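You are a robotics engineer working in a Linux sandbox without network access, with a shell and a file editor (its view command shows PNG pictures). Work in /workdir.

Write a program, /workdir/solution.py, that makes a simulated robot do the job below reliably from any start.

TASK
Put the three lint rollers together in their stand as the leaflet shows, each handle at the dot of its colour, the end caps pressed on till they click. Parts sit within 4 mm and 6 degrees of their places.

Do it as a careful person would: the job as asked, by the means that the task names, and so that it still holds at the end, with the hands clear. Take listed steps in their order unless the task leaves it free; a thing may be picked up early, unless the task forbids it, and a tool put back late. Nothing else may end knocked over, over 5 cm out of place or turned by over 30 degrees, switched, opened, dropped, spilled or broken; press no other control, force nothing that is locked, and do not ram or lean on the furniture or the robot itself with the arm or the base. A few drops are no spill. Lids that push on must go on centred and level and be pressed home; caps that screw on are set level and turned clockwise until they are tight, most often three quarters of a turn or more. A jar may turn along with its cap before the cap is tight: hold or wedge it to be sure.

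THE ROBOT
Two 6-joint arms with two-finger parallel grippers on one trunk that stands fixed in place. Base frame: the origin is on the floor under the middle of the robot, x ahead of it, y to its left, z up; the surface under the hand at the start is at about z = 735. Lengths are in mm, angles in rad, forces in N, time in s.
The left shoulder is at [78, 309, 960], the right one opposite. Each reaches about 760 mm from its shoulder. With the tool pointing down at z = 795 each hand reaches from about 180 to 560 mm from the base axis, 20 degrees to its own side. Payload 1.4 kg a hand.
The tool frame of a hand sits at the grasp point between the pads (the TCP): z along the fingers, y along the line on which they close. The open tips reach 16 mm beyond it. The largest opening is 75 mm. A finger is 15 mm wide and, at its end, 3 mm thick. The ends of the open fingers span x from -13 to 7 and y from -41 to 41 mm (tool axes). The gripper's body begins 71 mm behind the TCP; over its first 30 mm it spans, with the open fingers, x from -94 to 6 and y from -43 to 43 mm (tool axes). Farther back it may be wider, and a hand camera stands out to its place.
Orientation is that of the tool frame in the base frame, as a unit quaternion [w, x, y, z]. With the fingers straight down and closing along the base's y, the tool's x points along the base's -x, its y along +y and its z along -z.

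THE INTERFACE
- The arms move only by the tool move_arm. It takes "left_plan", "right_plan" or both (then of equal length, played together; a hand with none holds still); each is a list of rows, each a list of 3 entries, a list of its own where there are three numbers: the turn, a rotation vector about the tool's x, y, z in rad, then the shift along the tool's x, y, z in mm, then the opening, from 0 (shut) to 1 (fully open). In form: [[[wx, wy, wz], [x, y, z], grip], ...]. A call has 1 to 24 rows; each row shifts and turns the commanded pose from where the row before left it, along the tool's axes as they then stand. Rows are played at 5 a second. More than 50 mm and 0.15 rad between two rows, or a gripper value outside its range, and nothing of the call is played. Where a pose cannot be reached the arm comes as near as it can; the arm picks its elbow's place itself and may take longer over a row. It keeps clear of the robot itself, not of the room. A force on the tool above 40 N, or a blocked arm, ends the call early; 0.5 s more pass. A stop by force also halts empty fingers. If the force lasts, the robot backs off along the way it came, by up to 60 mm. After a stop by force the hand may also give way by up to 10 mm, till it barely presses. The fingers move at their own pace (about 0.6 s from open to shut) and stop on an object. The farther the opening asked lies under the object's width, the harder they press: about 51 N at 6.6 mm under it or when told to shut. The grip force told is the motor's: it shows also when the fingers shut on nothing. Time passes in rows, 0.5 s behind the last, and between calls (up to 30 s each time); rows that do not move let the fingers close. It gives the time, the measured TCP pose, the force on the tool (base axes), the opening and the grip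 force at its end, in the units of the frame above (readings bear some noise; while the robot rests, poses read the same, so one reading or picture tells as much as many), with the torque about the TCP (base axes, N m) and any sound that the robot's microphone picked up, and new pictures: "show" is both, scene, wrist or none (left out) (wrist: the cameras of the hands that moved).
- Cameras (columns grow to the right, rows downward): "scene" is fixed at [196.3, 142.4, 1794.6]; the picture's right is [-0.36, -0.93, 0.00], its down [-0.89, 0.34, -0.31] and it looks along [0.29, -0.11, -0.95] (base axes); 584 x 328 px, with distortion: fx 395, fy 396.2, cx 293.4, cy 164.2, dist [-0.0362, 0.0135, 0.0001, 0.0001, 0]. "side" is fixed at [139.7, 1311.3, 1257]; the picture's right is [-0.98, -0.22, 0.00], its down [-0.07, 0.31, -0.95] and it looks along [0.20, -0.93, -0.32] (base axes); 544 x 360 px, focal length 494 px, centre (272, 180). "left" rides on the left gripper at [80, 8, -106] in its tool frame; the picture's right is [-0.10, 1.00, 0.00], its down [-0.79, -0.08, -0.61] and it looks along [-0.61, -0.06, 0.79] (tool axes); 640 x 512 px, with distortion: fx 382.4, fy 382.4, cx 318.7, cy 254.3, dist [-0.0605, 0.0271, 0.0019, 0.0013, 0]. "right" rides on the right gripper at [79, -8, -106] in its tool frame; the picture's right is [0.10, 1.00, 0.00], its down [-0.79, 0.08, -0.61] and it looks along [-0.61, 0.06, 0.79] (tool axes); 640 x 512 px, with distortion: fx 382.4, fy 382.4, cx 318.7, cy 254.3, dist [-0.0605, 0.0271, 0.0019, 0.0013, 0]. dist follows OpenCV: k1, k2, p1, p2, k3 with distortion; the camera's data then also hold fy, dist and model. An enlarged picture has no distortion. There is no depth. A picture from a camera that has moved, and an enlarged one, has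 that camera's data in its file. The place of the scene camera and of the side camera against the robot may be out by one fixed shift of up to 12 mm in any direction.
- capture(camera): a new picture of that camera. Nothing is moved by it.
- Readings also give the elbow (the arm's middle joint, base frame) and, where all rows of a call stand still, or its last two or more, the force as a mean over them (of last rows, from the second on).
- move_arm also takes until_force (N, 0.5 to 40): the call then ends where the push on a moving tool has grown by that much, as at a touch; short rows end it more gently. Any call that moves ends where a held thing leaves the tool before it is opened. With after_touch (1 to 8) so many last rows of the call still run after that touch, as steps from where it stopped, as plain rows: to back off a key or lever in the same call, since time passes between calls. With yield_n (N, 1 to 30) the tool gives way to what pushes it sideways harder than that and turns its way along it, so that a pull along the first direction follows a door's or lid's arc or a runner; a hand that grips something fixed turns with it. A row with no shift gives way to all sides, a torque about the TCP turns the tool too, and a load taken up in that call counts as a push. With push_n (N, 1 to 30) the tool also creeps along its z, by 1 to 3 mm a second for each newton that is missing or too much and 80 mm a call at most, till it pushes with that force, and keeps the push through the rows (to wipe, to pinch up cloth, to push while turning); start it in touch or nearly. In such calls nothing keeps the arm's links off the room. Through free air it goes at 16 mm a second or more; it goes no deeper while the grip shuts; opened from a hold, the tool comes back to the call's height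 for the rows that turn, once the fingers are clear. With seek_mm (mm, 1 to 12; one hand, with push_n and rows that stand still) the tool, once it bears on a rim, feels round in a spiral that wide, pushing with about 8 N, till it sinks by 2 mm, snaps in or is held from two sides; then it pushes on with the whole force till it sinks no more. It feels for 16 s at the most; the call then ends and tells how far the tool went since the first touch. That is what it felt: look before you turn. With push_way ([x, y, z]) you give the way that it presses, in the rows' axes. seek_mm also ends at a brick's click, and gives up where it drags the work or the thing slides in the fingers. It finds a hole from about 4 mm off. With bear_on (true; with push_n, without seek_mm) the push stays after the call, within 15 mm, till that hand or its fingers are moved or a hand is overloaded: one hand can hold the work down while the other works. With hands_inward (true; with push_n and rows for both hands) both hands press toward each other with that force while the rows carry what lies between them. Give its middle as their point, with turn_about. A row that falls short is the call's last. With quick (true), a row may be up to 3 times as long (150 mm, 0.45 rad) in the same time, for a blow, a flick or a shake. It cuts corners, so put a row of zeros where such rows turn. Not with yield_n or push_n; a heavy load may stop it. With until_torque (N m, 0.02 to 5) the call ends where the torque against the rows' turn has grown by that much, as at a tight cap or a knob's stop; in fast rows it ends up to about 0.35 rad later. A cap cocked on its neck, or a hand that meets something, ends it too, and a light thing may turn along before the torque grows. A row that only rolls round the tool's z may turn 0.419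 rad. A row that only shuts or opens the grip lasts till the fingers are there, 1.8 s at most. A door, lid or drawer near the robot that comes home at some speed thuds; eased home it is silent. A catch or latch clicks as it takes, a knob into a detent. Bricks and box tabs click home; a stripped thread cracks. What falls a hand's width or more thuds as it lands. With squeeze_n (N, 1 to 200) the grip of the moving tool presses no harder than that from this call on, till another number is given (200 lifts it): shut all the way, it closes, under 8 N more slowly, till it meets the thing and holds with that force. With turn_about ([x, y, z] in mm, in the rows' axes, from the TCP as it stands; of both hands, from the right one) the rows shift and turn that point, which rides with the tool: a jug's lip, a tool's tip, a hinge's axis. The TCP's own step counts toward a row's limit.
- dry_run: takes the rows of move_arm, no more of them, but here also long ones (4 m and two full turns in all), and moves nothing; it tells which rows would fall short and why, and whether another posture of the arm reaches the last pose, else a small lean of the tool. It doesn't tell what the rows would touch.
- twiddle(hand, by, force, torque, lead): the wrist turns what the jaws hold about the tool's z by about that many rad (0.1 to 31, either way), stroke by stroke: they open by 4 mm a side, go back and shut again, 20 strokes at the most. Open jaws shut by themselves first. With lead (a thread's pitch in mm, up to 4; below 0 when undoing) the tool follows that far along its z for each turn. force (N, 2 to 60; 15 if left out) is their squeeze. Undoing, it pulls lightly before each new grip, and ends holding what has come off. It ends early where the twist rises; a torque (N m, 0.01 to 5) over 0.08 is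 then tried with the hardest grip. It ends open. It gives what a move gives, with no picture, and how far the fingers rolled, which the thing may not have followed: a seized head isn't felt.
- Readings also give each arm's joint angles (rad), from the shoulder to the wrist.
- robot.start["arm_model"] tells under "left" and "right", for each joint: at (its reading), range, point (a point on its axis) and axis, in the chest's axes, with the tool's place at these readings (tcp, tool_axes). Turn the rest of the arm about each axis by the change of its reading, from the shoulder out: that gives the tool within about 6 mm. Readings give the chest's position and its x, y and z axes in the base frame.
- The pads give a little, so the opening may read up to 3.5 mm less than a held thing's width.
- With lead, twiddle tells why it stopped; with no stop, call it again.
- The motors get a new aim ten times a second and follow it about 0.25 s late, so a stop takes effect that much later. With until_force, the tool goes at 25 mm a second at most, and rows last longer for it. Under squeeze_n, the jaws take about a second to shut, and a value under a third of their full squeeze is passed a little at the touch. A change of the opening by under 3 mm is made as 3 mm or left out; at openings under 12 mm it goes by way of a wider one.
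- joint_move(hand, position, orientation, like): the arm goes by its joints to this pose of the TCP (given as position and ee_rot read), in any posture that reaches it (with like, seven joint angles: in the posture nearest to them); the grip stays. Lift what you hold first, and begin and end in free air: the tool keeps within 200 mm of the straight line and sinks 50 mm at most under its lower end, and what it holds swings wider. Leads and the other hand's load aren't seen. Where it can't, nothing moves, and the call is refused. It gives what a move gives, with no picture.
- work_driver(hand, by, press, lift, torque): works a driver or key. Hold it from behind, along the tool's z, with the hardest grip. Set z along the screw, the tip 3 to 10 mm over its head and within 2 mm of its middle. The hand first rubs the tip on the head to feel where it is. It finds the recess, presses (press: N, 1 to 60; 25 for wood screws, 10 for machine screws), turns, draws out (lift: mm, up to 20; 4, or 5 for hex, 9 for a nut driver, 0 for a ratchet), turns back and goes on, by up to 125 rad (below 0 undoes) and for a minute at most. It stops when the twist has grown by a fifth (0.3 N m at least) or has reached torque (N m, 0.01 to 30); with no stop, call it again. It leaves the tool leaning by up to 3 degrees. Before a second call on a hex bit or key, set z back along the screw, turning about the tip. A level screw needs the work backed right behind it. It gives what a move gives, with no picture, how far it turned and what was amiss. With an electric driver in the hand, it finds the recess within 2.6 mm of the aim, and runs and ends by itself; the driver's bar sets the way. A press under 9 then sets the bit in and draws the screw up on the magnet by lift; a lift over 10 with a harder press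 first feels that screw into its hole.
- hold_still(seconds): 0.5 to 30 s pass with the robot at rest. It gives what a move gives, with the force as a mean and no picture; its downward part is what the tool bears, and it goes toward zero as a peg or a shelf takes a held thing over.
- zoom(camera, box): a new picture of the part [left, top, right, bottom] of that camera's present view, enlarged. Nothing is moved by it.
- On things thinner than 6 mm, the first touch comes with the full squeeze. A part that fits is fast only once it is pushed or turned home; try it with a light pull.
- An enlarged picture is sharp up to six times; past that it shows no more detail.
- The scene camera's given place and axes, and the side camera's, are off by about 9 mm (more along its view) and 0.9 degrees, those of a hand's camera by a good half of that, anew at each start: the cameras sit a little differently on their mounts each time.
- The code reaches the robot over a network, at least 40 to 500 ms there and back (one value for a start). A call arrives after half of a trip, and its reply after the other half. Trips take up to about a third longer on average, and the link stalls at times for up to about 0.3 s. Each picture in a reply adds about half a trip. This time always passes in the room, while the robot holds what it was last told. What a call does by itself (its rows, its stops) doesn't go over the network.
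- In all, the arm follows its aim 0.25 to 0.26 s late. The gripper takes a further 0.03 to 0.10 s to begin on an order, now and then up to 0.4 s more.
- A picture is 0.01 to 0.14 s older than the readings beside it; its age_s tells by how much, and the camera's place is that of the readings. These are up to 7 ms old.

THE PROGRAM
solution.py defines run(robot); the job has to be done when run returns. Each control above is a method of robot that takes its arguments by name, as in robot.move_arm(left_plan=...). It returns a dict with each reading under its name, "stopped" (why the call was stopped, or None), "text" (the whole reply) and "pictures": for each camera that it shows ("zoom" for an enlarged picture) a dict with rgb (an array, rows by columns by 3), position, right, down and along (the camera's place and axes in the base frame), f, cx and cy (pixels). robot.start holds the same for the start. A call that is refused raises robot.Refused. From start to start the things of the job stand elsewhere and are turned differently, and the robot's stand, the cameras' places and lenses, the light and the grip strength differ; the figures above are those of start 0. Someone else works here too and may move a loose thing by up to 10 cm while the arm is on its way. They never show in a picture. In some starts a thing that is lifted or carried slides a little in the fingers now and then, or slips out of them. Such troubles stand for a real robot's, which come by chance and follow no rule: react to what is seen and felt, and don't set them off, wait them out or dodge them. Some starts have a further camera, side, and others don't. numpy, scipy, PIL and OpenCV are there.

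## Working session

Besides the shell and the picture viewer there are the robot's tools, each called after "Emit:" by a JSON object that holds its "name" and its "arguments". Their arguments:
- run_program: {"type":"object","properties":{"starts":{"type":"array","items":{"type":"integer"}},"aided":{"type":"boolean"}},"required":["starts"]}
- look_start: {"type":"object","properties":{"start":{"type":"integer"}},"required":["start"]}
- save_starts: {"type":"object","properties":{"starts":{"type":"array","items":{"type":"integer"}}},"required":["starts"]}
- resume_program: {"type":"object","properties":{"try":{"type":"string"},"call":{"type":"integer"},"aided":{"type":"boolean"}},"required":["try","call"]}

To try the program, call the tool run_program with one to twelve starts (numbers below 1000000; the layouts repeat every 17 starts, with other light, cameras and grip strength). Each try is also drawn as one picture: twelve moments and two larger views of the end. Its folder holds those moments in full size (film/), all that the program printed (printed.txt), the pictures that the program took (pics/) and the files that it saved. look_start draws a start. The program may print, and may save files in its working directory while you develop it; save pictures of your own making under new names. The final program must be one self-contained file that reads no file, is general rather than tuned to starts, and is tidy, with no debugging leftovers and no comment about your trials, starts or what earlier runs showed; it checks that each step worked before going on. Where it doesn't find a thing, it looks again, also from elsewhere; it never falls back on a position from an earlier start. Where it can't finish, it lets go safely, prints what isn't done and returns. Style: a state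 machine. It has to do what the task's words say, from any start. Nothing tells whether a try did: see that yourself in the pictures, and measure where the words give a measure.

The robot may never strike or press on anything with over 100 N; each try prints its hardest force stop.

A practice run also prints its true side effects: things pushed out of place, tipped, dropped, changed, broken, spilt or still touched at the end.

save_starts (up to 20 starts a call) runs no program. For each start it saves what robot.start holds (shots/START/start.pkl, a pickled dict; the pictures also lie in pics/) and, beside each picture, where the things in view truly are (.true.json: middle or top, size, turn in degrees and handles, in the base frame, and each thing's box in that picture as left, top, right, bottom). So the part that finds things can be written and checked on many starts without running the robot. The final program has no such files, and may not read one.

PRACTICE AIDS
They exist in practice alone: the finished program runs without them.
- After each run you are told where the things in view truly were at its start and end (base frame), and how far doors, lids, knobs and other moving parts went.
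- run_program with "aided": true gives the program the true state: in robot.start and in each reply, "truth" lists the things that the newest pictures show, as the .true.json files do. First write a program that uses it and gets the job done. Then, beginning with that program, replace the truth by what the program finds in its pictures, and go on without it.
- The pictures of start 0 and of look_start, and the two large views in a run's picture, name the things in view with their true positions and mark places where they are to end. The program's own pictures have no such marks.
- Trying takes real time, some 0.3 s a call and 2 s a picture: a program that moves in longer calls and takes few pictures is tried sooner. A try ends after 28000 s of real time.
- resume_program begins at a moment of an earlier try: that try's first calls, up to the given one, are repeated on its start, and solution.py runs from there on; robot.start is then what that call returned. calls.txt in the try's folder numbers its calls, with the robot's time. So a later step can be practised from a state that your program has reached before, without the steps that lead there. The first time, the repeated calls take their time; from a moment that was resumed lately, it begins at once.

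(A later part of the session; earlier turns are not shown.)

```bash
cd /workdir; cat src/g_job.py
```

```text
# ---------------------------------------------------------------- the job

class Job:
    """The state machine. Each state is a method that returns the next one; a Trouble leads to recover."""

    PATIENCE = 6    # failures after which a part is given up

    def __init__(self, robot):
        self.rig = Rig(robot)
        self.stand, self.leaflet = self.rig.parts[:2]
        self.rollers = [[], [], []]
        self.arm, self.part, self.socket, self.plan = self.rig.arms[0], None, None, NO_PLAN
        self.turn = self.way_up = None
        self.clicked = False
        self.troubles = self.attempts = 0

    def run(self, state):
        while state:
            try:
                state = state()
            except (Trouble, self.rig.robot.Refused) as trouble:
                print("Trouble:", trouble)
                self.troubles += 1
                state = self.recover if self.troubles < 30 else self.give_up

    # ---- what is known

    @property
    def kind(self):
        return KINDS[self.part.kind]

    def planner(self):
        return Planner(self.rig, self.part, self.place)

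    def loose(self, kind):
        return [part for part in self.rig.parts if part.kind == kind and not any(part in roller for roller in self.rollers)]

    def socket_of(self, handle):
        """The socket whose dot has the handle's colour."""
        handles = [part for part in self.rig.parts if part.kind == "handle" and part.tints is not None]
        tints = np.array([part.tints.mean(0) for part in handles])
        orders = itertools.permutations(range(3), len(handles))
        return min(orders, key=lambda order: np.abs(tints - self.stand.tints[list(order)]).sum())[handles.index(handle)]

    def place(self, height):
        """The upright pose of the present part at this height over its support's foot."""
        T = self.stand.pose @ shift(SOCKET_XS[self.socket], SOCKET_Y, height)
        if self.part.kind != "handle":
            T[:3, 3] = apply(self.rollers[self.socket][0].pose, (0, 0, height))
        return T

    def height(self):
        """How high the part's underside is over its support's foot."""
        return (self.part.pose - self.place(0))[2, 3]

    def built(self):
        return [self.stand] + sum(self.rollers, [])

    def mount(self, part, doubt=0):
        """Takes the part to sit in its place on the present roller."""
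        seat = KINDS[part.kind].seat
        if part.kind == "handle":
            part.parent, part.T = self.stand, shift(SOCKET_XS[self.socket], SOCKET_Y, seat)
        else:
            part.parent, part.T = self.rollers[self.socket][0], shift(z=seat)
        part.lost = False
        self.rig.filter.forget(part.at, part.slack() + doubt)

    def holding(self):
        return self.arm.held is not None and -4 < self.arm.opening - self.kind.width < 3

    def look(self, others=()):
        """Follows these things and the held part in a picture from the hand."""
        rig, arm, part = self.rig, self.arm, self.part
        if not self.holding():
            raise Trouble(f"the {part.kind} has slipped out of the fingers")
        view = rig.capture(arm)
        seen = [rig.see(view, arm.camera, other) for other in others]
        if rig.see(view, arm.camera, part) is False:
            self.find_in_hand(view, range(-40, 41, 10))
        return seen

    def find_in_hand(self, view, angles):
        """Finds a part that has turned or slid between the fingers."""
        rig, arm, part = self.rig, self.arm, self.part
        before, pivot, fits = part.T, shift(*apply(part.T, (0, 0, self.kind.height))), []
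        for angle in angles:
            part.T = pivot @ pose(rot([0, angle * DEG, 0])) @ inv(pivot) @ before
            doubt = part.about(arm.pose @ pivot, (4, 0.7, 4), (2, 5, 2)) + spread((0, 0, 5), (0, 0, 10))
            fits.append(Fit(view, rig.visible(view, arm.camera, part), inv(arm.camera.pose) @ part.pose, doubt))
        fit = max(fits, key=lambda fit: fit.good * (fit.count * fit.share - 0.3 * fit.surprise))
        part.T = arm.camera.T @ fit.T if fit.good else before
        if not fit.good:
            raise Trouble(f"the {part.kind} is not seen in the fingers")
        rig.filter.forget(part.at, fit.cov)
        rig.take_in(arm.camera, part, fit)

    def let_go(self):
        """Opens the fingers and draws them back."""
        rig, arm, part = self.rig, self.arm, self.part
        rig.set_opening(arm, self.kind.width + 16)
        rig.filter.attach(part, rig.world)
        arm.held = None
        rig.back_off(arm, -60 * arm.pose[:3, 2])

    # ---- states: finding and choosing

    def survey(self):
        """Takes stock from above, with the arms out of the way."""
        rig = self.rig
        for arm in rig.arms:
            rig.park(arm)
        view = rig.overview(box(np.arange(*AREA[0], 20), np.arange(*AREA[1], 20), (TABLE, TABLE + 80)))
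        for part in rig.parts:
            if not part.lost and part.parent is rig.world and part is not self.leaflet:
                part.lost = rig.see(view, rig.scene, part) is False
        for part in rig.parts:
            if part.lost:
                rig.find(rig.whole_scene() if part is self.leaflet else view, rig.scene, part)
        rig.note_clutter(view)
        return self.choose

    def search(self):
        """Looks for what is not seen from above with the cameras of the hands."""
        rig, part = self.rig, self.stand if self.stand.lost else self.part
        spots = box((330, 480, 630), (-200, 0, 200, 400, 550), [TABLE])
        for spot in sorted(spots, key=lambda spot: np.linalg.norm(spot - part.middle)):
            arm = rig.arms[int(spot[1] < 0)]
            if arm.held:
                continue
            self.arm = arm
            if not (arm.calibrated or self.stand.lost):
                return self.calibrate
            rig.park(rig.other(arm))
            if rig.vantage(arm, spot, 380, 20 * part.failures - 20):
                rig.find(rig.capture(arm), arm.camera, part)
                if not part.lost:
                    return self.choose
        part.failures += 2
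        return self.survey if self.stand.failures < self.PATIENCE else self.give_up

    def choose(self):
        """Picks the next part in the leaflet's order, and plans how to move it."""
        rig = self.rig
        if self.stand.lost:
            return self.search
        for arm in rig.arms:
            if arm.held:
                self.arm = arm
                return self.bring if self.attempts < 2 and self.plan.rest is None else self.put_back
        for step, kind in enumerate(STEPS):
            parts = [part for part in self.loose(kind) if part.failures < self.PATIENCE]
            sockets = [socket for socket, roller in enumerate(self.rollers) if len(roller) == step]
            if parts and sockets:
                break
        else:
            return self.inspect
        if self.part not in parts or self.plan.rest is None or self.part.lost:
            self.part = min(parts, key=lambda part: (part.lost, part.failures, np.linalg.norm(part.middle - self.stand.middle)))
        if self.part.lost:
            return self.search
        self.socket = self.socket_of(self.part) if kind == "handle" else sockets[0]
        self.plan = self.planner().plan()
        if self.plan.merit == -np.inf:
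            raise Trouble(f"there is no way to take a {kind}")
        self.arm = self.plan.arm
        rig.park(rig.other(self.arm))
        return self.fetch if self.arm.calibrated else self.calibrate

    def calibrate(self):
        """Learns the errors of the arm and its camera from the fingers and the stand."""
        rig, arm, seen = self.rig, self.arm, 0
        rig.park(rig.other(arm))
        arm.grip = 1.0
        for distance, turn in ((420, 0), (340, 15), (340, -15), (480, 10), (380, -25)):
            if rig.vantage(arm, self.stand.middle, distance, turn) and rig.look(arm, [self.stand], fingers=True)[self.stand]:
                rig.look(arm, rig.parts[2:])
                seen += 1
            if seen == 2:
                arm.calibrated = True
                return self.choose
        self.stand.lost = True
        raise Trouble("the hand's camera does not find the stand")

    # ---- states: taking

    def fetch(self):
        """Closes in on the part, looking at each stage, and pinches it."""
        rig, arm, part, kind = self.rig, self.arm, self.part, self.kind
        hold = inv(part.pose) @ self.plan.grasp
        pad = apply(inv(hold), (0, 0, kind.height))
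        low = pad[2] > PAD[2] + 1

        def confirm(others=(), **options):
            if rig.look(arm, [part, *others], **options)[part] is False:
                rig.miss(part)
                raise Trouble(f"a {part.kind} is not where it was")

        arm.grip = kind.opening / OPEN
        if part.kind == "handle" and rig.vantage(arm, part.middle, 280):
            confirm(other for other in self.loose("handle") if other is not part)
        rig.travel(arm, arm.reach(part.pose @ hold @ shift(z=-65)))
        confirm(fingers=True)
        rig.slide(arm, part.pose @ hold @ shift(z=-25), step=15)
        confirm()
        rig.slide(arm, shift(z=3 * low) @ part.pose @ hold, step=5)
        for _ in range(3):
            target = apply(part.pose @ hold, pad)
            rig.settle(arm, pad, target, (2.5, 2.5, 1.2 if low else 4))
            confirm()
            if np.linalg.norm(apply(part.pose @ hold, pad) - target) < 1.5:
                break
        pivoting = part.kind == "handle" and self.plan.rest is None
        if pivoting:
            self.pinch_lightly()
        else:
            rig.set_opening(arm, 0, rows=6, squeeze_n=kind.squeeze)
        if not -4 < arm.opening - kind.width < 3:
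            raise Trouble(f"the fingers did not close on the {part.kind}")
        rig.filter.attach(part, arm)
        arm.held, self.way_up, self.clicked, self.attempts = part, None, False, 0
        part.T = shift(y=-apply(part.T, (0, 0, kind.height))[1]) @ part.T
        rig.filter.loosen(part.at, part.about(arm.pose, (1, 0.5, 1), (1.5, 1, 2)))
        return self.raise_handle if pivoting else self.lift

    def pinch_lightly(self):
        """Takes the rod so lightly that it can turn between the fingers."""
        rig, arm = self.rig, self.arm
        for _ in range(12):
            rig.set_opening(arm, 14, squeeze_n=200)
            rig.set_opening(arm, arm.light_gap, rows=5)
            say('   pinch', arm.light_gap, arm.opening, arm.squeeze)
            if 0.7 <= arm.squeeze <= 1.6:
                return
            arm.light_gap += 0.15 if arm.squeeze > 1.6 else -0.15
        arm.light_gap = Arm.light_gap
        raise Trouble("no light hold on the rod")

    def raise_handle(self):
        """Lets the handle's weight turn it between the fingers, then holds it fast and sees how it sits."""
        rig, arm, part = self.rig, self.arm, self.part
        self.way_up = [arm.q]
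        path = self.planner().raising(arm, arm.pose, part.pose) or self.planner().raising(arm, self.plan.grasp, part.pose)
        if not path:
            raise Trouble("a handle cannot be raised where it lies")
        self.way_up += path
        rig.follow(arm, path, step=12)
        rig.set_opening(arm, 0, rows=5, squeeze_n=200)
        if not self.holding():
            raise Trouble("the handle has slipped out of the fingers")
        self.find_in_hand(rig.capture(arm), range(-100, 1, 10))
        if self.planner().put_on(arm, inv(part.T))[0] == -np.inf:
            part.failures += 1
            return self.put_back
        return self.bring

    def lift(self):
        self.rig.slide(self.arm, shift(z=35) @ self.arm.pose, step=15)
        self.look()
        return self.bring if self.plan.rest is None else self.set_down

    # ---- states: putting

    def set_down(self):
        """Puts the part on the table, where it can be taken anew."""
        rig, arm, part, rest = self.rig, self.arm, self.part, self.plan.rest
        rig.travel(arm, arm.reach(shift(z=30) @ rest @ inv(part.T)))
        self.look()
        rig.slide(arm, shift(z=-3) @ rest @ inv(part.T), step=5)
        self.let_go()
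        part.T = shift(*(part.pose - rest)[:2, 3]) @ rest
        rig.filter.forget(part.at, part.on_table(2, 2))
        part.failures += 0.5
        if rig.look(arm, [part])[part] is False:
            part.lost = True
            raise Trouble(f"the {part.kind} is not where it was put")
        return self.choose

    def put_back(self):
        """Gets rid of a part that cannot be fitted as it is held."""
        rig, arm, part = self.rig, self.arm, self.part
        if self.way_up:
            rig.travel(arm, self.way_up[-1])
            rig.set_opening(arm, 12, rows=1)
            rig.set_opening(arm, arm.light_gap, rows=4)
            rig.follow(arm, self.way_up[::-1], step=12)
            self.let_go()
            part.lost = True
            return self.survey
        planner, grasps = self.planner(), [(arm, np.inf, arm.pose)]
        turns = [0] if part.kind == "handle" else range(0, 360, 20)
        self.plan = best(planner.carry(grasps, T, turns) for T in planner.rests())
        if self.plan.merit == -np.inf:
            raise Trouble(f"there is no place to put the {part.kind} down")
        return self.set_down

    def tool_for(self, height):
        """The tool's pose that holds the part upright at this height over its support's foot."""
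        return turned(self.part, self.place(height), self.turn * DEG) @ inv(self.part.T)

    def bring(self):
        """Carries the part to above its support, and sees that the stand is still there."""
        rig, arm, kind = self.rig, self.arm, self.kind
        merit, self.turn = self.planner().put_on(arm, inv(self.part.T))
        if merit == -np.inf:
            raise Trouble(f"the {self.part.kind} cannot be brought to its place as it is held")
        stops = [(kind.mouth + 32, 0)]
        if self.part.kind == "handle":
            stops.insert(0, (kind.mouth + 55, max(0, 3.2 * np.arccos(-self.tool_for(0)[2, 2]) / DEG - 45)))
        for height, back in stops:
            tool = self.tool_for(height)
            rig.travel(arm, arm.reach(shift(*back * unit(tool[:3, 0] * (1, 1, 0))) @ tool))
            seen = self.look(self.built())
            if seen.count(False) > seen.count(True):
                self.stand.lost = True
                raise Trouble("the stand is not where it was")
        return self.insert

    def insert(self):
        """Lines the part up and feeds it on. Where it meets a rim instead, that tells its height, and it is tried again."""
        rig, arm, part, kind = self.rig, self.arm, self.part, self.kind
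        roller = self.rollers[self.socket]
        for aside in ((0, 0), (0, 0), (1.8, 0), (-1.8, 0), (0, 1.5), (0, -1.5), (3.5, 0), (-3.5, 0)):
            aside = shift(*aside @ unit(arm.pose[:3, :2].T * (1, 1, 0)))
            rig.slide(arm, self.tool_for(kind.mouth + 17))
            self.look(self.built())
            foot, drift = part.T[:3, 3], arm.levers(part.T[:3, 3])[:, 1]
            rig.slide(arm, shift(*(9 * drift / drift[2])) @ aside @ self.tool_for(kind.mouth - 1), step=4)
            self.look(self.built())
            target = (aside @ self.place(kind.mouth - kind.bevel))[:3, 3]
            if not rig.settle(arm, foot, target, (0.6, 0.6, 1), along_shoulder=True):
                rig.travel(arm, arm.reach(self.tool_for(kind.mouth + 20)))
                continue
            watch(rig, part.pose[:3, 3], 6)
            rig.nudge(arm, np.eye(6)[1] * (kind.mouth - 11 - self.height()) / drift[2])
            watch(rig, part.pose[:3, 3], 6)
            if not roller and 2 < kind.mouth - self.height() < 6:
                rig.push_down(arm, foot, 10)
                watch(rig, part.pose[:3, 3], 6)
            if self.height() < kind.mouth - 4 - kind.bevel / 2:
                return self.press if part.kind == "cap" else self.seat
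            if roller and self.height() < kind.mouth + 6:
                self.look(other for other in self.built() if other not in roller)
                touching = shift(z=kind.mouth - self.height()) @ part.pose
                rig.filter.observe(roller[0], part, inv(roller[0].pose) @ touching, np.diag([0, 0, 5, 0, 0, 0]))
                watch(rig, part.pose[:3, 3], 6)
                self.mount(roller[0])
        raise Trouble(f"the {part.kind} does not go on")

    def press(self):
        """Presses the cap down, harder each time, till it clicks."""
        rig, arm = self.rig, self.arm
        for force in (10, 15, 19, 23, 26, 29, 32, 34):
            rig.sounds.clear()
            rig.push_down(arm, self.part.T[:3, 3], force)
            say('   push', force, rig.sounds)
            watch(rig, self.part.pose[:3, 3], 6)
            if rig.sounds[-1:] == ["snap"]:
                self.clicked = True
                return self.seat
            if not self.holding() or abs(self.height() - self.kind.seat - 2) > 7:
                break
        raise Trouble("the cap does not click")

    def seat(self):
        """Lowers the part home and lets go."""
        rig, arm, part = self.rig, self.arm, self.part
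        if part.kind != "cap":
            home = self.place(self.kind.seat - 5)
            home[:2, 3] = apply(self.stand.pose, (SOCKET_XS[self.socket], SOCKET_Y, 0))[:2]
            rig.slide(arm, turned(part, home, self.turn * DEG) @ inv(part.T), step=6)
        watch(rig, part.pose[:3, 3] + 40 * UP, 6)
        self.let_go()
        return self.check

    # ---- states: checking

    def sits(self, part):
        """Whether the hand's camera sees the part at its height on the present roller."""
        rig, arm = self.rig, self.arm
        self.mount(part, spread((0.5, 0.5, 5), 1))
        for distance, turn in ((300, 0), (260, 20), (260, -20)):
            if rig.vantage(arm, self.stand.middle + 70 * UP, distance, turn):
                if rig.look(arm, [other for other in self.built() if other is not part] + [part])[part]:
                    say('   sits', part.T[2, 3] - KINDS[part.kind].seat)
                    return abs(part.T[2, 3] - KINDS[part.kind].seat) < 4
        return False

    def check(self):
        """Makes sure that the part has come to rest in its place."""
        rig, part, roller = self.rig, self.part, self.rollers[self.socket]
        if roller:
            self.mount(roller[0])
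        sits = self.sits(part)
        if sits and (part.kind != "cap" or (self.clicked and rig.sounds[-1:] != ["pop"])):
            self.mount(part)
            roller.append(part)
            return self.choose
        rig.filter.attach(part, rig.world)
        part.lost, part.failures = not sits, part.failures + 1
        return self.choose if sits else self.survey

    def inspect(self):
        """Looks once more at the top part of each roller, and takes up the work again where one is amiss."""
        for self.socket, roller in enumerate(self.rollers):
            if roller and not self.sits(roller[-1]):
                part = roller.pop()
                self.rig.filter.attach(part, self.rig.world)
                part.lost, part.failures = True, part.failures + 1
                return self.survey
        return self.finish

    def recover(self):
        """Gets the hand clear after a step that failed."""
        rig, arm, part = self.rig, self.arm, self.part
        if part is None:
            return self.survey
        part.failures += 1
        self.attempts += 1
        over = arm.held and self.socket is not None and np.linalg.norm((part.pose - self.place(0))[:2, 3]) < 25
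        if self.holding():
            rig.back_off(arm, UP * (max(0, self.kind.mouth + 25 - self.height()) if over else 25))
            return self.survey
        if arm.held:
            rig.filter.attach(part, rig.world)
            arm.held, part.lost = None, True
        elif arm.opening < self.kind.opening - 2 and arm.pose[2, 3] < TABLE + 200:
            rig.set_opening(arm, self.kind.opening)
        rig.back_off(arm, -50 * arm.pose[:3, 2])
        return self.check if over else self.survey

    def give_up(self):
        """Puts down what is held, as well as it can."""
        with contextlib.suppress(Trouble, self.rig.robot.Refused):
            if self.holding() and self.put_back() == self.set_down:
                self.set_down()
        return self.finish

    def finish(self):
        """Takes the hands clear and tells what is left to do."""
        for arm in self.rig.arms:
            with contextlib.suppress(Trouble, self.rig.robot.Refused):
                self.rig.park(arm)
        missing = [f"{kind} of roller {k + 1}" for k, roller in enumerate(self.rollers) for kind in STEPS[len(roller):]]
        print("Not done: " + ", ".join(missing) if missing else "All three rollers are together in their stand.")


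def run(robot):
    job = Job(robot)
    job.run(job.survey)
```

```bash
cd /workdir; cat src/c_vision.py src/d_model.py
```

```text
# ---------------------------------------------------------------- pictures

class View:
    """A picture with its lens. Points are given in the camera's frame."""

    def __init__(self, picture):
        self.rgb = picture["rgb"]
        self.size = np.array(self.rgb.shape[1::-1])
        self.f = np.array([picture["f"], picture.get("fy", picture["f"])], float)
        self.centre = np.array([picture["cx"], picture["cy"]], float)
        self.dist = np.array(picture.get("dist", np.zeros(5)), float)
        self.smooth = cv2.GaussianBlur(self.rgb.astype(np.float32), (0, 0), 0.8)
        self.known = {}

    def pixels(self, X):
        x, y = np.moveaxis(np.clip(X[..., :2] / np.maximum(X[..., 2:], 1), -1.5, 1.5), -1, 0)
        k1, k2, p1, p2, k3 = self.dist
        r = x * x + y * y
        bent = [x * k + 2 * p1 * x * y + p2 * (r + 2 * x * x), y * k + p1 * (r + 2 * y * y) + 2 * p2 * x * y]
        return np.stack(bent, -1) * self.f + self.centre

    def shows(self, u, margin=4):
        return ((u > margin) & (u < self.size - 1 - margin)).all(-1)

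    def colours(self, u):
        return sample(self.smooth, u)

    def project(self, T, X, D):
        """Pixels and normals of edge points at pose T, and how the pixels move with a twist of T."""
        u = self.pixels(apply(T, X))
        along = unit(self.pixels(apply(T, X + 0.1 * D)) - u)
        steps = np.diag([1e-2] * 3 + [1e-4] * 3)
        J = np.stack([(self.pixels(apply(T @ twist(d), X)) - u) / d.sum() for d in steps], -1)
        return u, along[:, ::-1] * (1, -1), J

    def find_edges(self, u, normal, reach):
        """Offsets along the normals to the likeliest edges within reach, and weights for their contrast."""
        half = int(2 * reach + 2)
        d = np.arange(-half, half + 1.0)
        line = u[:, None] + normal[:, None] * np.r_[-half - 1, d, half + 1][:, None]
        across = 1.5 * normal[:, None, ::-1] * (1, -1)
        colour = sum(self.colours(line + k * across) for k in (-1, 0, 1)) / 3
        change, mean = (colour[:, 2:] - colour[:, :-2]) / 2, colour.mean(1, keepdims=True) + 1
        change -= 0.6 * unit(mean) * (change * unit(mean)).sum(-1, keepdims=True)    # shadows count for less
        slope = np.linalg.norm(change, axis=-1) * 28 / np.sqrt(mean.sum(-1) + 50)
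        peak = np.zeros(slope.shape, bool)
        peak[:, 1:-1] = (slope[:, 1:-1] >= slope[:, :-2]) & (slope[:, 1:-1] > slope[:, 2:])
        merit = peak * np.minimum(slope, 10 + 0.2 * slope) * np.exp(-0.5 * (d / reach) ** 2)
        k = np.clip(merit.argmax(1), 1, 2 * half - 1)
        a, b, c = (slope[np.arange(len(k)), k + i] for i in (-1, 0, 1))
        offset = d[k] + np.clip(0.5 * (a - c) / np.minimum(a - 2 * b + c, -1e-6), -0.5, 0.5)
        return offset, np.clip((b - 1.5) / 3, 0, 1) * (merit.max(1) > 0)

    def remember(self, key, function, *arguments):
            self.known[key] = function(self, *arguments)

    def field(self, blur):
        return self.remember(blur, edge_field, blur)


def sample(image, u):
    grid = u.reshape(len(u), -1, 2).astype(np.float32)
    values = cv2.remap(image, grid, None, cv2.INTER_LINEAR, borderMode=cv2.BORDER_REPLICATE)
    return values.reshape(u.shape[:-1] + image.shape[2:])


def edge_field(view, blur):
    """The direction of the edges as (cos, sin) of twice its angle, with a length that saturates at one."""
    total = view.smooth.sum(-1, keepdims=True)
    image = np.dstack([400 * view.smooth / (total + 30), 0.3 * total])
    gx, gy = cv2.Sobel(image, -1, 1, 0) / 8, cv2.Sobel(image, -1, 0, 1) / 8
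    field = np.dstack([(gx * gx - gy * gy).sum(-1), 2 * (gx * gy).sum(-1)])
    strength = (gx * gx + gy * gy).sum(-1, keepdims=True)
    return cv2.GaussianBlur(field / (strength + 36), (0, 0), blur)


def double_angle(normal):
    return np.column_stack([normal[:, 0] ** 2 - normal[:, 1] ** 2, 2 * normal[:, 0] * normal[:, 1]])


class Fit:
    """A pose in the camera's frame as the edges give it, starting from a guess with a covariance.

    share: how many of the expected edge points were found; support: the same for those that fix the
    least certain direction; surprise: the squared distance from the guess, in standard deviations.
    """

    def __init__(self, view, edges, guess, cov):
        self.view, self.edges, self.guess, self.cov = view, edges, guess, cov + spread(0.1, 0.15)
        self.T, self.count, self.share, self.support, self.surprise = guess, 0, 0.0, 0.0, 0.0
        X, D = edges(guess)
        self.expected = len(X)
        if len(X) < 12:
            return
        u, normal, J = view.project(guess, X, D)
        doubt = np.sqrt(np.einsum("nij,jk,nik->n", J, cov, J).mean())
        starts = self.search(u, normal, J, doubt) if doubt > 2.5 else [np.zeros(6)]
        results = [self.refine(guess @ twist(start), 4.0 if doubt > 1.5 else 2.5) for start in starts]
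        self.T, self.count, self.share, self.support, self.surprise, self.info, self.slope = max(
            results, key=lambda result: result[2] + 0.3 * result[3] - 0.004 * result[4])

    @property
    def good(self):
        return bool(self.share > 0.6 and self.support > 0.2 and self.count >= 20 and self.surprise < 30)

    def search(self, u, normal, J, doubt):
        """A few distinct twists at which the edges of the picture run like those of the shape."""
        keep = RNG.permutation(len(u))[:100]
        u, J, wanted = u[keep], J[keep], double_angle(normal[keep])
        root = np.linalg.cholesky(self.cov)
        moves = (J @ root).reshape(-1, 6).T

        def merit(z, blur):
            found = sample(self.view.field(blur), u + (z @ moves).reshape(len(z), -1, 2))
            return (found * wanted).sum(-1).mean(1) * blur - 0.004 * (z * z).sum(1)

        z = 1.4 * RNG.standard_normal((int(np.clip(30 * doubt ** 2, 500, 24000)), 6))
        z = z[np.argsort(-merit(z, 3))[:40]]
        for size, blur in ((4, 3), (2.5, 3), (2, 1.5), (1, 1.5)):
            tries = z[:, None] + RNG.standard_normal((len(z), 30, 6)) * min(size / doubt, 0.7)
            merits = merit(tries.reshape(-1, 6), blur).reshape(len(z), -1)
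            z = tries[np.arange(len(z)), merits.argmax(1)][np.argsort(-merits.max(1))]
        chosen = []
        for candidate in z:
            if len(chosen) < 3 and all(((candidate - other) @ moves).std() > 3 for other in chosen):
                chosen.append(candidate)
        return [root @ candidate for candidate in chosen]

    def refine(self, T, reach):
        """Draws the shape onto the nearest edges. A seventh unknown is how much fatter it looks than it is."""
        prior = block_diag(np.linalg.inv(self.cov), 1 / 0.35 ** 2)
        for reach in (reach, reach, 2.0, 1.5, 1.3, 1.3):
            X, D = self.edges(T)
            if len(X) < 12:
                return T, 0, 0.0, 0.0, 0.0, None, None
            u, normal, J = self.view.project(T, X, D)
            offset, contrast = self.view.find_edges(u, normal, reach)
            A = np.column_stack([np.einsum("ni,nij->nj", normal, J), np.ones(len(X))])
            moved, step = np.r_[untwist(inv(self.guess) @ T), 0], np.zeros(7)
            worth = min(0.5, 30 / len(X)) / 0.35 ** 2    # neighbouring points share their errors
            for _ in range(5):
                weight = worth * contrast / (1 + ((offset - A @ step) / (0.6 * reach)) ** 2) ** 2
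                info = A.T @ (A * weight[:, None])
                step = np.linalg.solve(info + prior, A.T @ (weight * offset) - prior @ moved)
            T = T @ twist(step[:6])
        rest = offset - A @ step
        found = (np.abs(rest) < 1.0) & (contrast > 0.3)
        support = eigvalsh(worth * A[found].T @ A[found] + prior, worth * A.T @ A + prior)[0]
        moved = untwist(inv(self.guess) @ T)
        info = info[:6, :6] - np.outer(info[6, :6], info[6, :6]) / (info + prior)[6, 6]
        return T, found.sum(), found.mean(), support, moved @ prior[:6, :6] @ moved, info, A[:, :6].T @ (weight * rest)


def sweep(view, eye, shape, rest, turns, count=8):
    """Poses on the table at which the shape's edges run like those in the picture, the likeliest first."""
    (near, far), (right, left) = AREA
    grid = box(np.arange(-60, 60, 3), np.arange(-60, 60, 3), [0])
    field, found = view.field(3), []
    for x, y, turn in itertools.product(np.arange(near + 60, far + 60, 120), np.arange(right + 60, left + 60, 120), turns):
        placed = pose(rot(turn * DEG * UP), (x, y, TABLE)) @ rest
        T = inv(eye) @ placed
        if T[2, 3] < 50 or not view.shows(view.pixels(T[:3, 3]), -90 * view.f[0] / T[2, 3]):
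            continue
        X, D = shape.edges(inv(T)[:3, 3])
        keep = np.linspace(0, len(X) - 1, 64).astype(int)
        u, normal, J = view.project(T, X[keep], D[keep])
        moves = (grid @ placed[:3, :3] @ J[..., :3].reshape(-1, 3).T).reshape(len(grid), -1, 2)
        merit = sample(field, u + moves).reshape(len(grid), -1) @ double_angle(normal).ravel()
        peaks = np.flatnonzero(merit == cv2.dilate(merit.reshape(40, 40), np.ones((9, 9))).ravel())
        found += [(merit[k], shift(*grid[k]) @ placed) for k in peaks[np.argsort(-merit[peaks])[:4]]]
    chosen = []
    for _, T in sorted(found, key=lambda entry: -entry[0]):
        if len(chosen) < count and all(np.linalg.norm(T[:3, 3] - other[:3, 3]) > 15 for other in chosen):
            chosen.append(T)
    return chosen


# ---------------------------------------------------------------- the model of the scene

class Frame:
    """A pose against a parent frame. Its error is a twist in the filter's state."""

    def __init__(self, T, parent=None):
        self.T, self.parent, self.J, self.at = T, parent, np.eye(6), None

    @property
    def pose(self):
        return self.parent.pose @ self.T if self.parent else self.T

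    def correct(self, d):
        self.T = self.T @ twist(d)


class Filter:
    """An iterated Kalman filter over a tree of frames."""

    def __init__(self):
        self.frames, self.P = [], np.zeros((0, 0))

    def add(self, frame, cov):
        frame.at = slice(len(self.P), len(self.P) + len(cov))
        self.frames.append(frame)
        self.P = block_diag(self.P, cov)
        return frame

    def loosen(self, at, cov):
        self.P[at, at] += cov

    def forget(self, at, cov):
        self.P[at], self.P[:, at] = 0, 0
        self.loosen(at, cov)

    def jacobian(self, frame):
        J, below = np.zeros((6, len(self.P))), np.eye(4)
        while frame:
            J[:, frame.at] = adjoint(inv(below)) @ frame.J
            below, frame = frame.T @ below, frame.parent
        return J

    def between(self, a, b):
        """The pose of b in a, and how it changes with the state."""
        T = inv(a.pose) @ b.pose
        return T, self.jacobian(b) - adjoint(inv(T)) @ self.jacobian(a)

    def doubt(self, a, b):
        H = self.between(a, b)[1]
        return H @ self.P @ H.T

    def attach(self, frame, parent):
        frame.T, H = self.between(parent, frame)
        frame.parent = parent
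        self.P[frame.at] = H @ self.P
        self.P[:, frame.at] = self.P @ H.T

    def observe(self, a, b, T, info, slope=np.zeros(6)):
        """Takes in that b lies at T in a, with this information matrix."""
        done = np.zeros(len(self.P))
        for _ in range(3):
            guess, H = self.between(a, b)
            PH = self.P @ H.T
            gain = PH @ np.linalg.inv(np.eye(6) + info @ H @ PH)
            step = gain @ (slope - info @ (untwist(inv(T) @ guess) - H @ done)) - done
            for frame in self.frames:
                frame.correct(step[frame.at])
            done += step
        self.P -= gain @ info @ PH.T
        self.P = (self.P + self.P.T) / 2


class Arm(Frame):
    """The tool's frame. The joints: base yaw, shoulder, elbow, wrist pitch, wrist yaw, roll."""

    LOW = np.array([-2.58, -1.535, 0.4, -1.535, 0.035, -2.059])
    HIGH = np.array([3.02, 2.059, 3.054, 1.535, 3.106, 2.059])
    REST = np.array([0, 0, 90, 90, 90, 0]) * DEG
    AXES = np.eye(3)[[2, 1, 1, 1, 0, 2]]
    LINKS = np.array([(20, 0, 0), (0, 0, 264), (245, 0, 60), (0, 0, -74), (0, 0, 0), (-44, 0, -166.3)])
    LEADS = np.outer((1, -1), (0.27, 0.9, 0.55, 0.3, 0.35, 0.35)) * DEG
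    light_gap = 7.7    # the opening to ask for so that the fingers barely hold a rod
    STIFFNESS = np.array([80, 80, 80, 12.5, 12.5, 12.5]) * 1000    # N mm per rad
    # Errors of each joint: jitter, offset, gain, backlash and sag; then of each link's length.
    ERRORS = np.r_[np.array([[0.04] * 6, [2, 2, 2, 3.5, 3, 3.5], [0.6] * 6, [0.12] * 6, [0.5] * 6]).ravel() * DEG,
                   [1.0] * 6]

    def __init__(self, name, side):
        self.mount = shift(60, 300 * side, 960)
        super().__init__(np.eye(4), Frame(self.mount))
        self.name, self.side, self.signs = name, side, np.array([-side, 1, 1, 1, side, side], float)
        self.errors, self.play, self.q = np.zeros(36), np.zeros(6), None
        self.way = np.ones(6)
        self.leads = self.LEADS.copy()
        self.aim = self.bracket = self.camera = self.held = None
        self.calibrated = False
        self.grip, self.opening = 1.0, OPEN

    def chain(self, q, stretch=np.zeros(6)):
        """The frames of the six joints and the tool, against the arm's base."""
        frames, T = [], np.eye(4)
        for axis, angle, link, extra in zip(self.AXES, (q - self.REST) * self.signs, self.LINKS, stretch):
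            frames.append(T @ pose(rot(axis * angle)))
            T = frames[-1] @ shift(*(link + extra * unit(link)))
        return np.array(frames), T @ pose(DOWN)

    def nominal(self, q):
        return self.mount @ self.chain(q)[1]

    def inverse(self, T):
        """The joint angles that read as the pose T, or None."""
        wrist = apply(inv(self.mount) @ T, (-44, 0, -166.3))
        yaw = heading(wrist)
        R = rot(-yaw * UP) @ T[:3, :3]
        lean = np.arctan2(-R[0, 2], -R[2, 2])
        x, z = np.hypot(*wrist[:2]) + 74 * np.sin(lean) - 20, wrist[2] + 74 * np.cos(lean)
        fore = np.hypot(245, 60)
        cosine = (x * x + z * z - 264 ** 2 - fore ** 2) / (2 * 264 * fore)
        if abs(cosine) >= 1:
            return None
        bend = np.arccos(cosine)
        shoulder = np.arctan2(x, z) - np.arctan2(fore * np.sin(bend), 264 + fore * cosine)
        elbow = bend + np.arctan2(60, 245) - np.pi / 2
        R = rot([0, -lean, 0]) @ R @ DOWN
        angles = (yaw, shoulder, elbow, lean - shoulder - elbow,
                  np.arctan2(-R[1, 2], R[2, 2]), np.arctan2(-R[0, 1], R[0, 0]))
        return self.REST + self.signs * angles

    def actual(self, q):
        """Where the tool truly is against the base at these readings, and how that changes with the errors."""
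        frames, T = self.chain(q)
        axes = np.einsum("nij,nj->ni", frames[:, :3, :3], self.AXES) * self.signs[:, None]
        sag = np.cross(axes, T[:3, 3] - frames[:, :3, 3])[:, 2] / 400
        causes = np.hstack([np.diag(cause) for cause in (np.ones(6), np.ones(6), q - self.REST, self.play, sag)])
        frames, T = self.chain(q + causes @ self.errors[:30], self.errors[30:])
        axes = np.einsum("nij,nj->ni", frames[:, :3, :3], self.AXES) * self.signs[:, None]
        turns = np.hstack([np.cross(frames[:, :3, 3], axes), axes]).T
        stretches = np.hstack([np.einsum("nij,nj->ni", frames[:, :3, :3], unit(self.LINKS)), np.zeros((6, 3))]).T
        return T, adjoint(inv(T)) @ np.hstack([turns @ causes, stretches])

    def at_joints(self, q):
        return self.parent.T @ self.actual(q)[0]

    @property
    def lead(self):
        """How far the command has to run ahead of each joint, the way it last went."""
        return np.where(self.way > 0, *self.leads)

    def solve(self, T, rounds=3):
        """The readings at which the tool truly has the pose T, or None."""
        q = self.inverse(T)
        for _ in range(rounds):
            if q is not None:
                q = self.inverse(self.nominal(q) @ inv(self.at_joints(q)) @ T)
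        return q

    def reach(self, T):
        q = self.solve(T)
        if self.margin(q) < 0.02:
            raise Trouble(f"a pose is out of the {self.name} arm's reach")
        return q

    def learn(self, goal, moved):
        """Corrects the leads by what the joints that moved fell short of their goal."""
        short = np.clip(goal - self.q, -0.8 * DEG, 0.8 * DEG) * moved
        self.leads[(self.way < 0).astype(int), np.arange(6)] += 0.35 * short
        self.leads = np.clip(self.leads, self.LEADS - 0.9 * DEG, self.LEADS + 0.9 * DEG)

    def levers(self, point):
        """How a point of the tool moves with each joint."""
        here = apply(self.pose, point)
        return np.array([apply(self.at_joints(self.q + d), point) - here for d in 1e-4 * np.eye(6)]).T * 1e4

    def steps(self, start, goal, step):
        """Poses on the way between two joint angles, at most step mm apart."""
        start, goal = np.clip([start, goal], self.LOW + 0.01, self.HIGH - 0.01)
        for count in itertools.count(1 + int(np.abs(goal - start).max() / 0.14)):
            poses = [self.nominal(q) for q in np.linspace(start, goal, count + 1)]
            rows = np.array([untwist(inv(a) @ b) for a, b in zip(poses, poses[1:])])
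            if (np.linalg.norm(rows.reshape(-1, 2, 3), axis=2) < (step, min(step * 0.006, 0.14))).all():
                return poses[1:]

    def margin(self, q):
        return -1.0 if q is None else min((q - self.LOW).min(), (self.HIGH - q).min())

    def correct(self, d):
        self.errors += d
        self.T, self.J = self.actual(self.q)


class Part(Frame):
    """A thing on the table, in a hand, or in its place on the stand."""

    def __init__(self, kind, parent):
        super().__init__(np.eye(4), parent)
        self.kind, self.shape = kind, SHAPES[kind]
        self.lost, self.tints, self.failures = True, None, 0

    @property
    def middle(self):
        return apply(self.pose, self.shape.centre)

    @property
    def upright(self):
        return self.pose[2, 2] > 0.9

    def about(self, frame, mm, degrees):
        """The covariance of the part's twist for shifts and turns along the axes of this pose."""
        A = adjoint(inv(self.pose) @ frame)
        return A @ spread(mm, degrees) @ A.T

    def on_table(self, mm, degrees):
        return self.about(pose(p=self.middle), (mm, mm, 0.2), (0.2, 0.2, degrees))

    def slack(self):
        """How it may have moved unseen."""
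        if isinstance(self.parent, Arm):
            return self.about(self.parent.pose, (5, 1, 5), (2, 6, 2))
        if not isinstance(self.parent, Part):
            return self.on_table(5, 4)
        return spread((0.5, 0.5, 0.3), (0.3, 0.3, 2))
```

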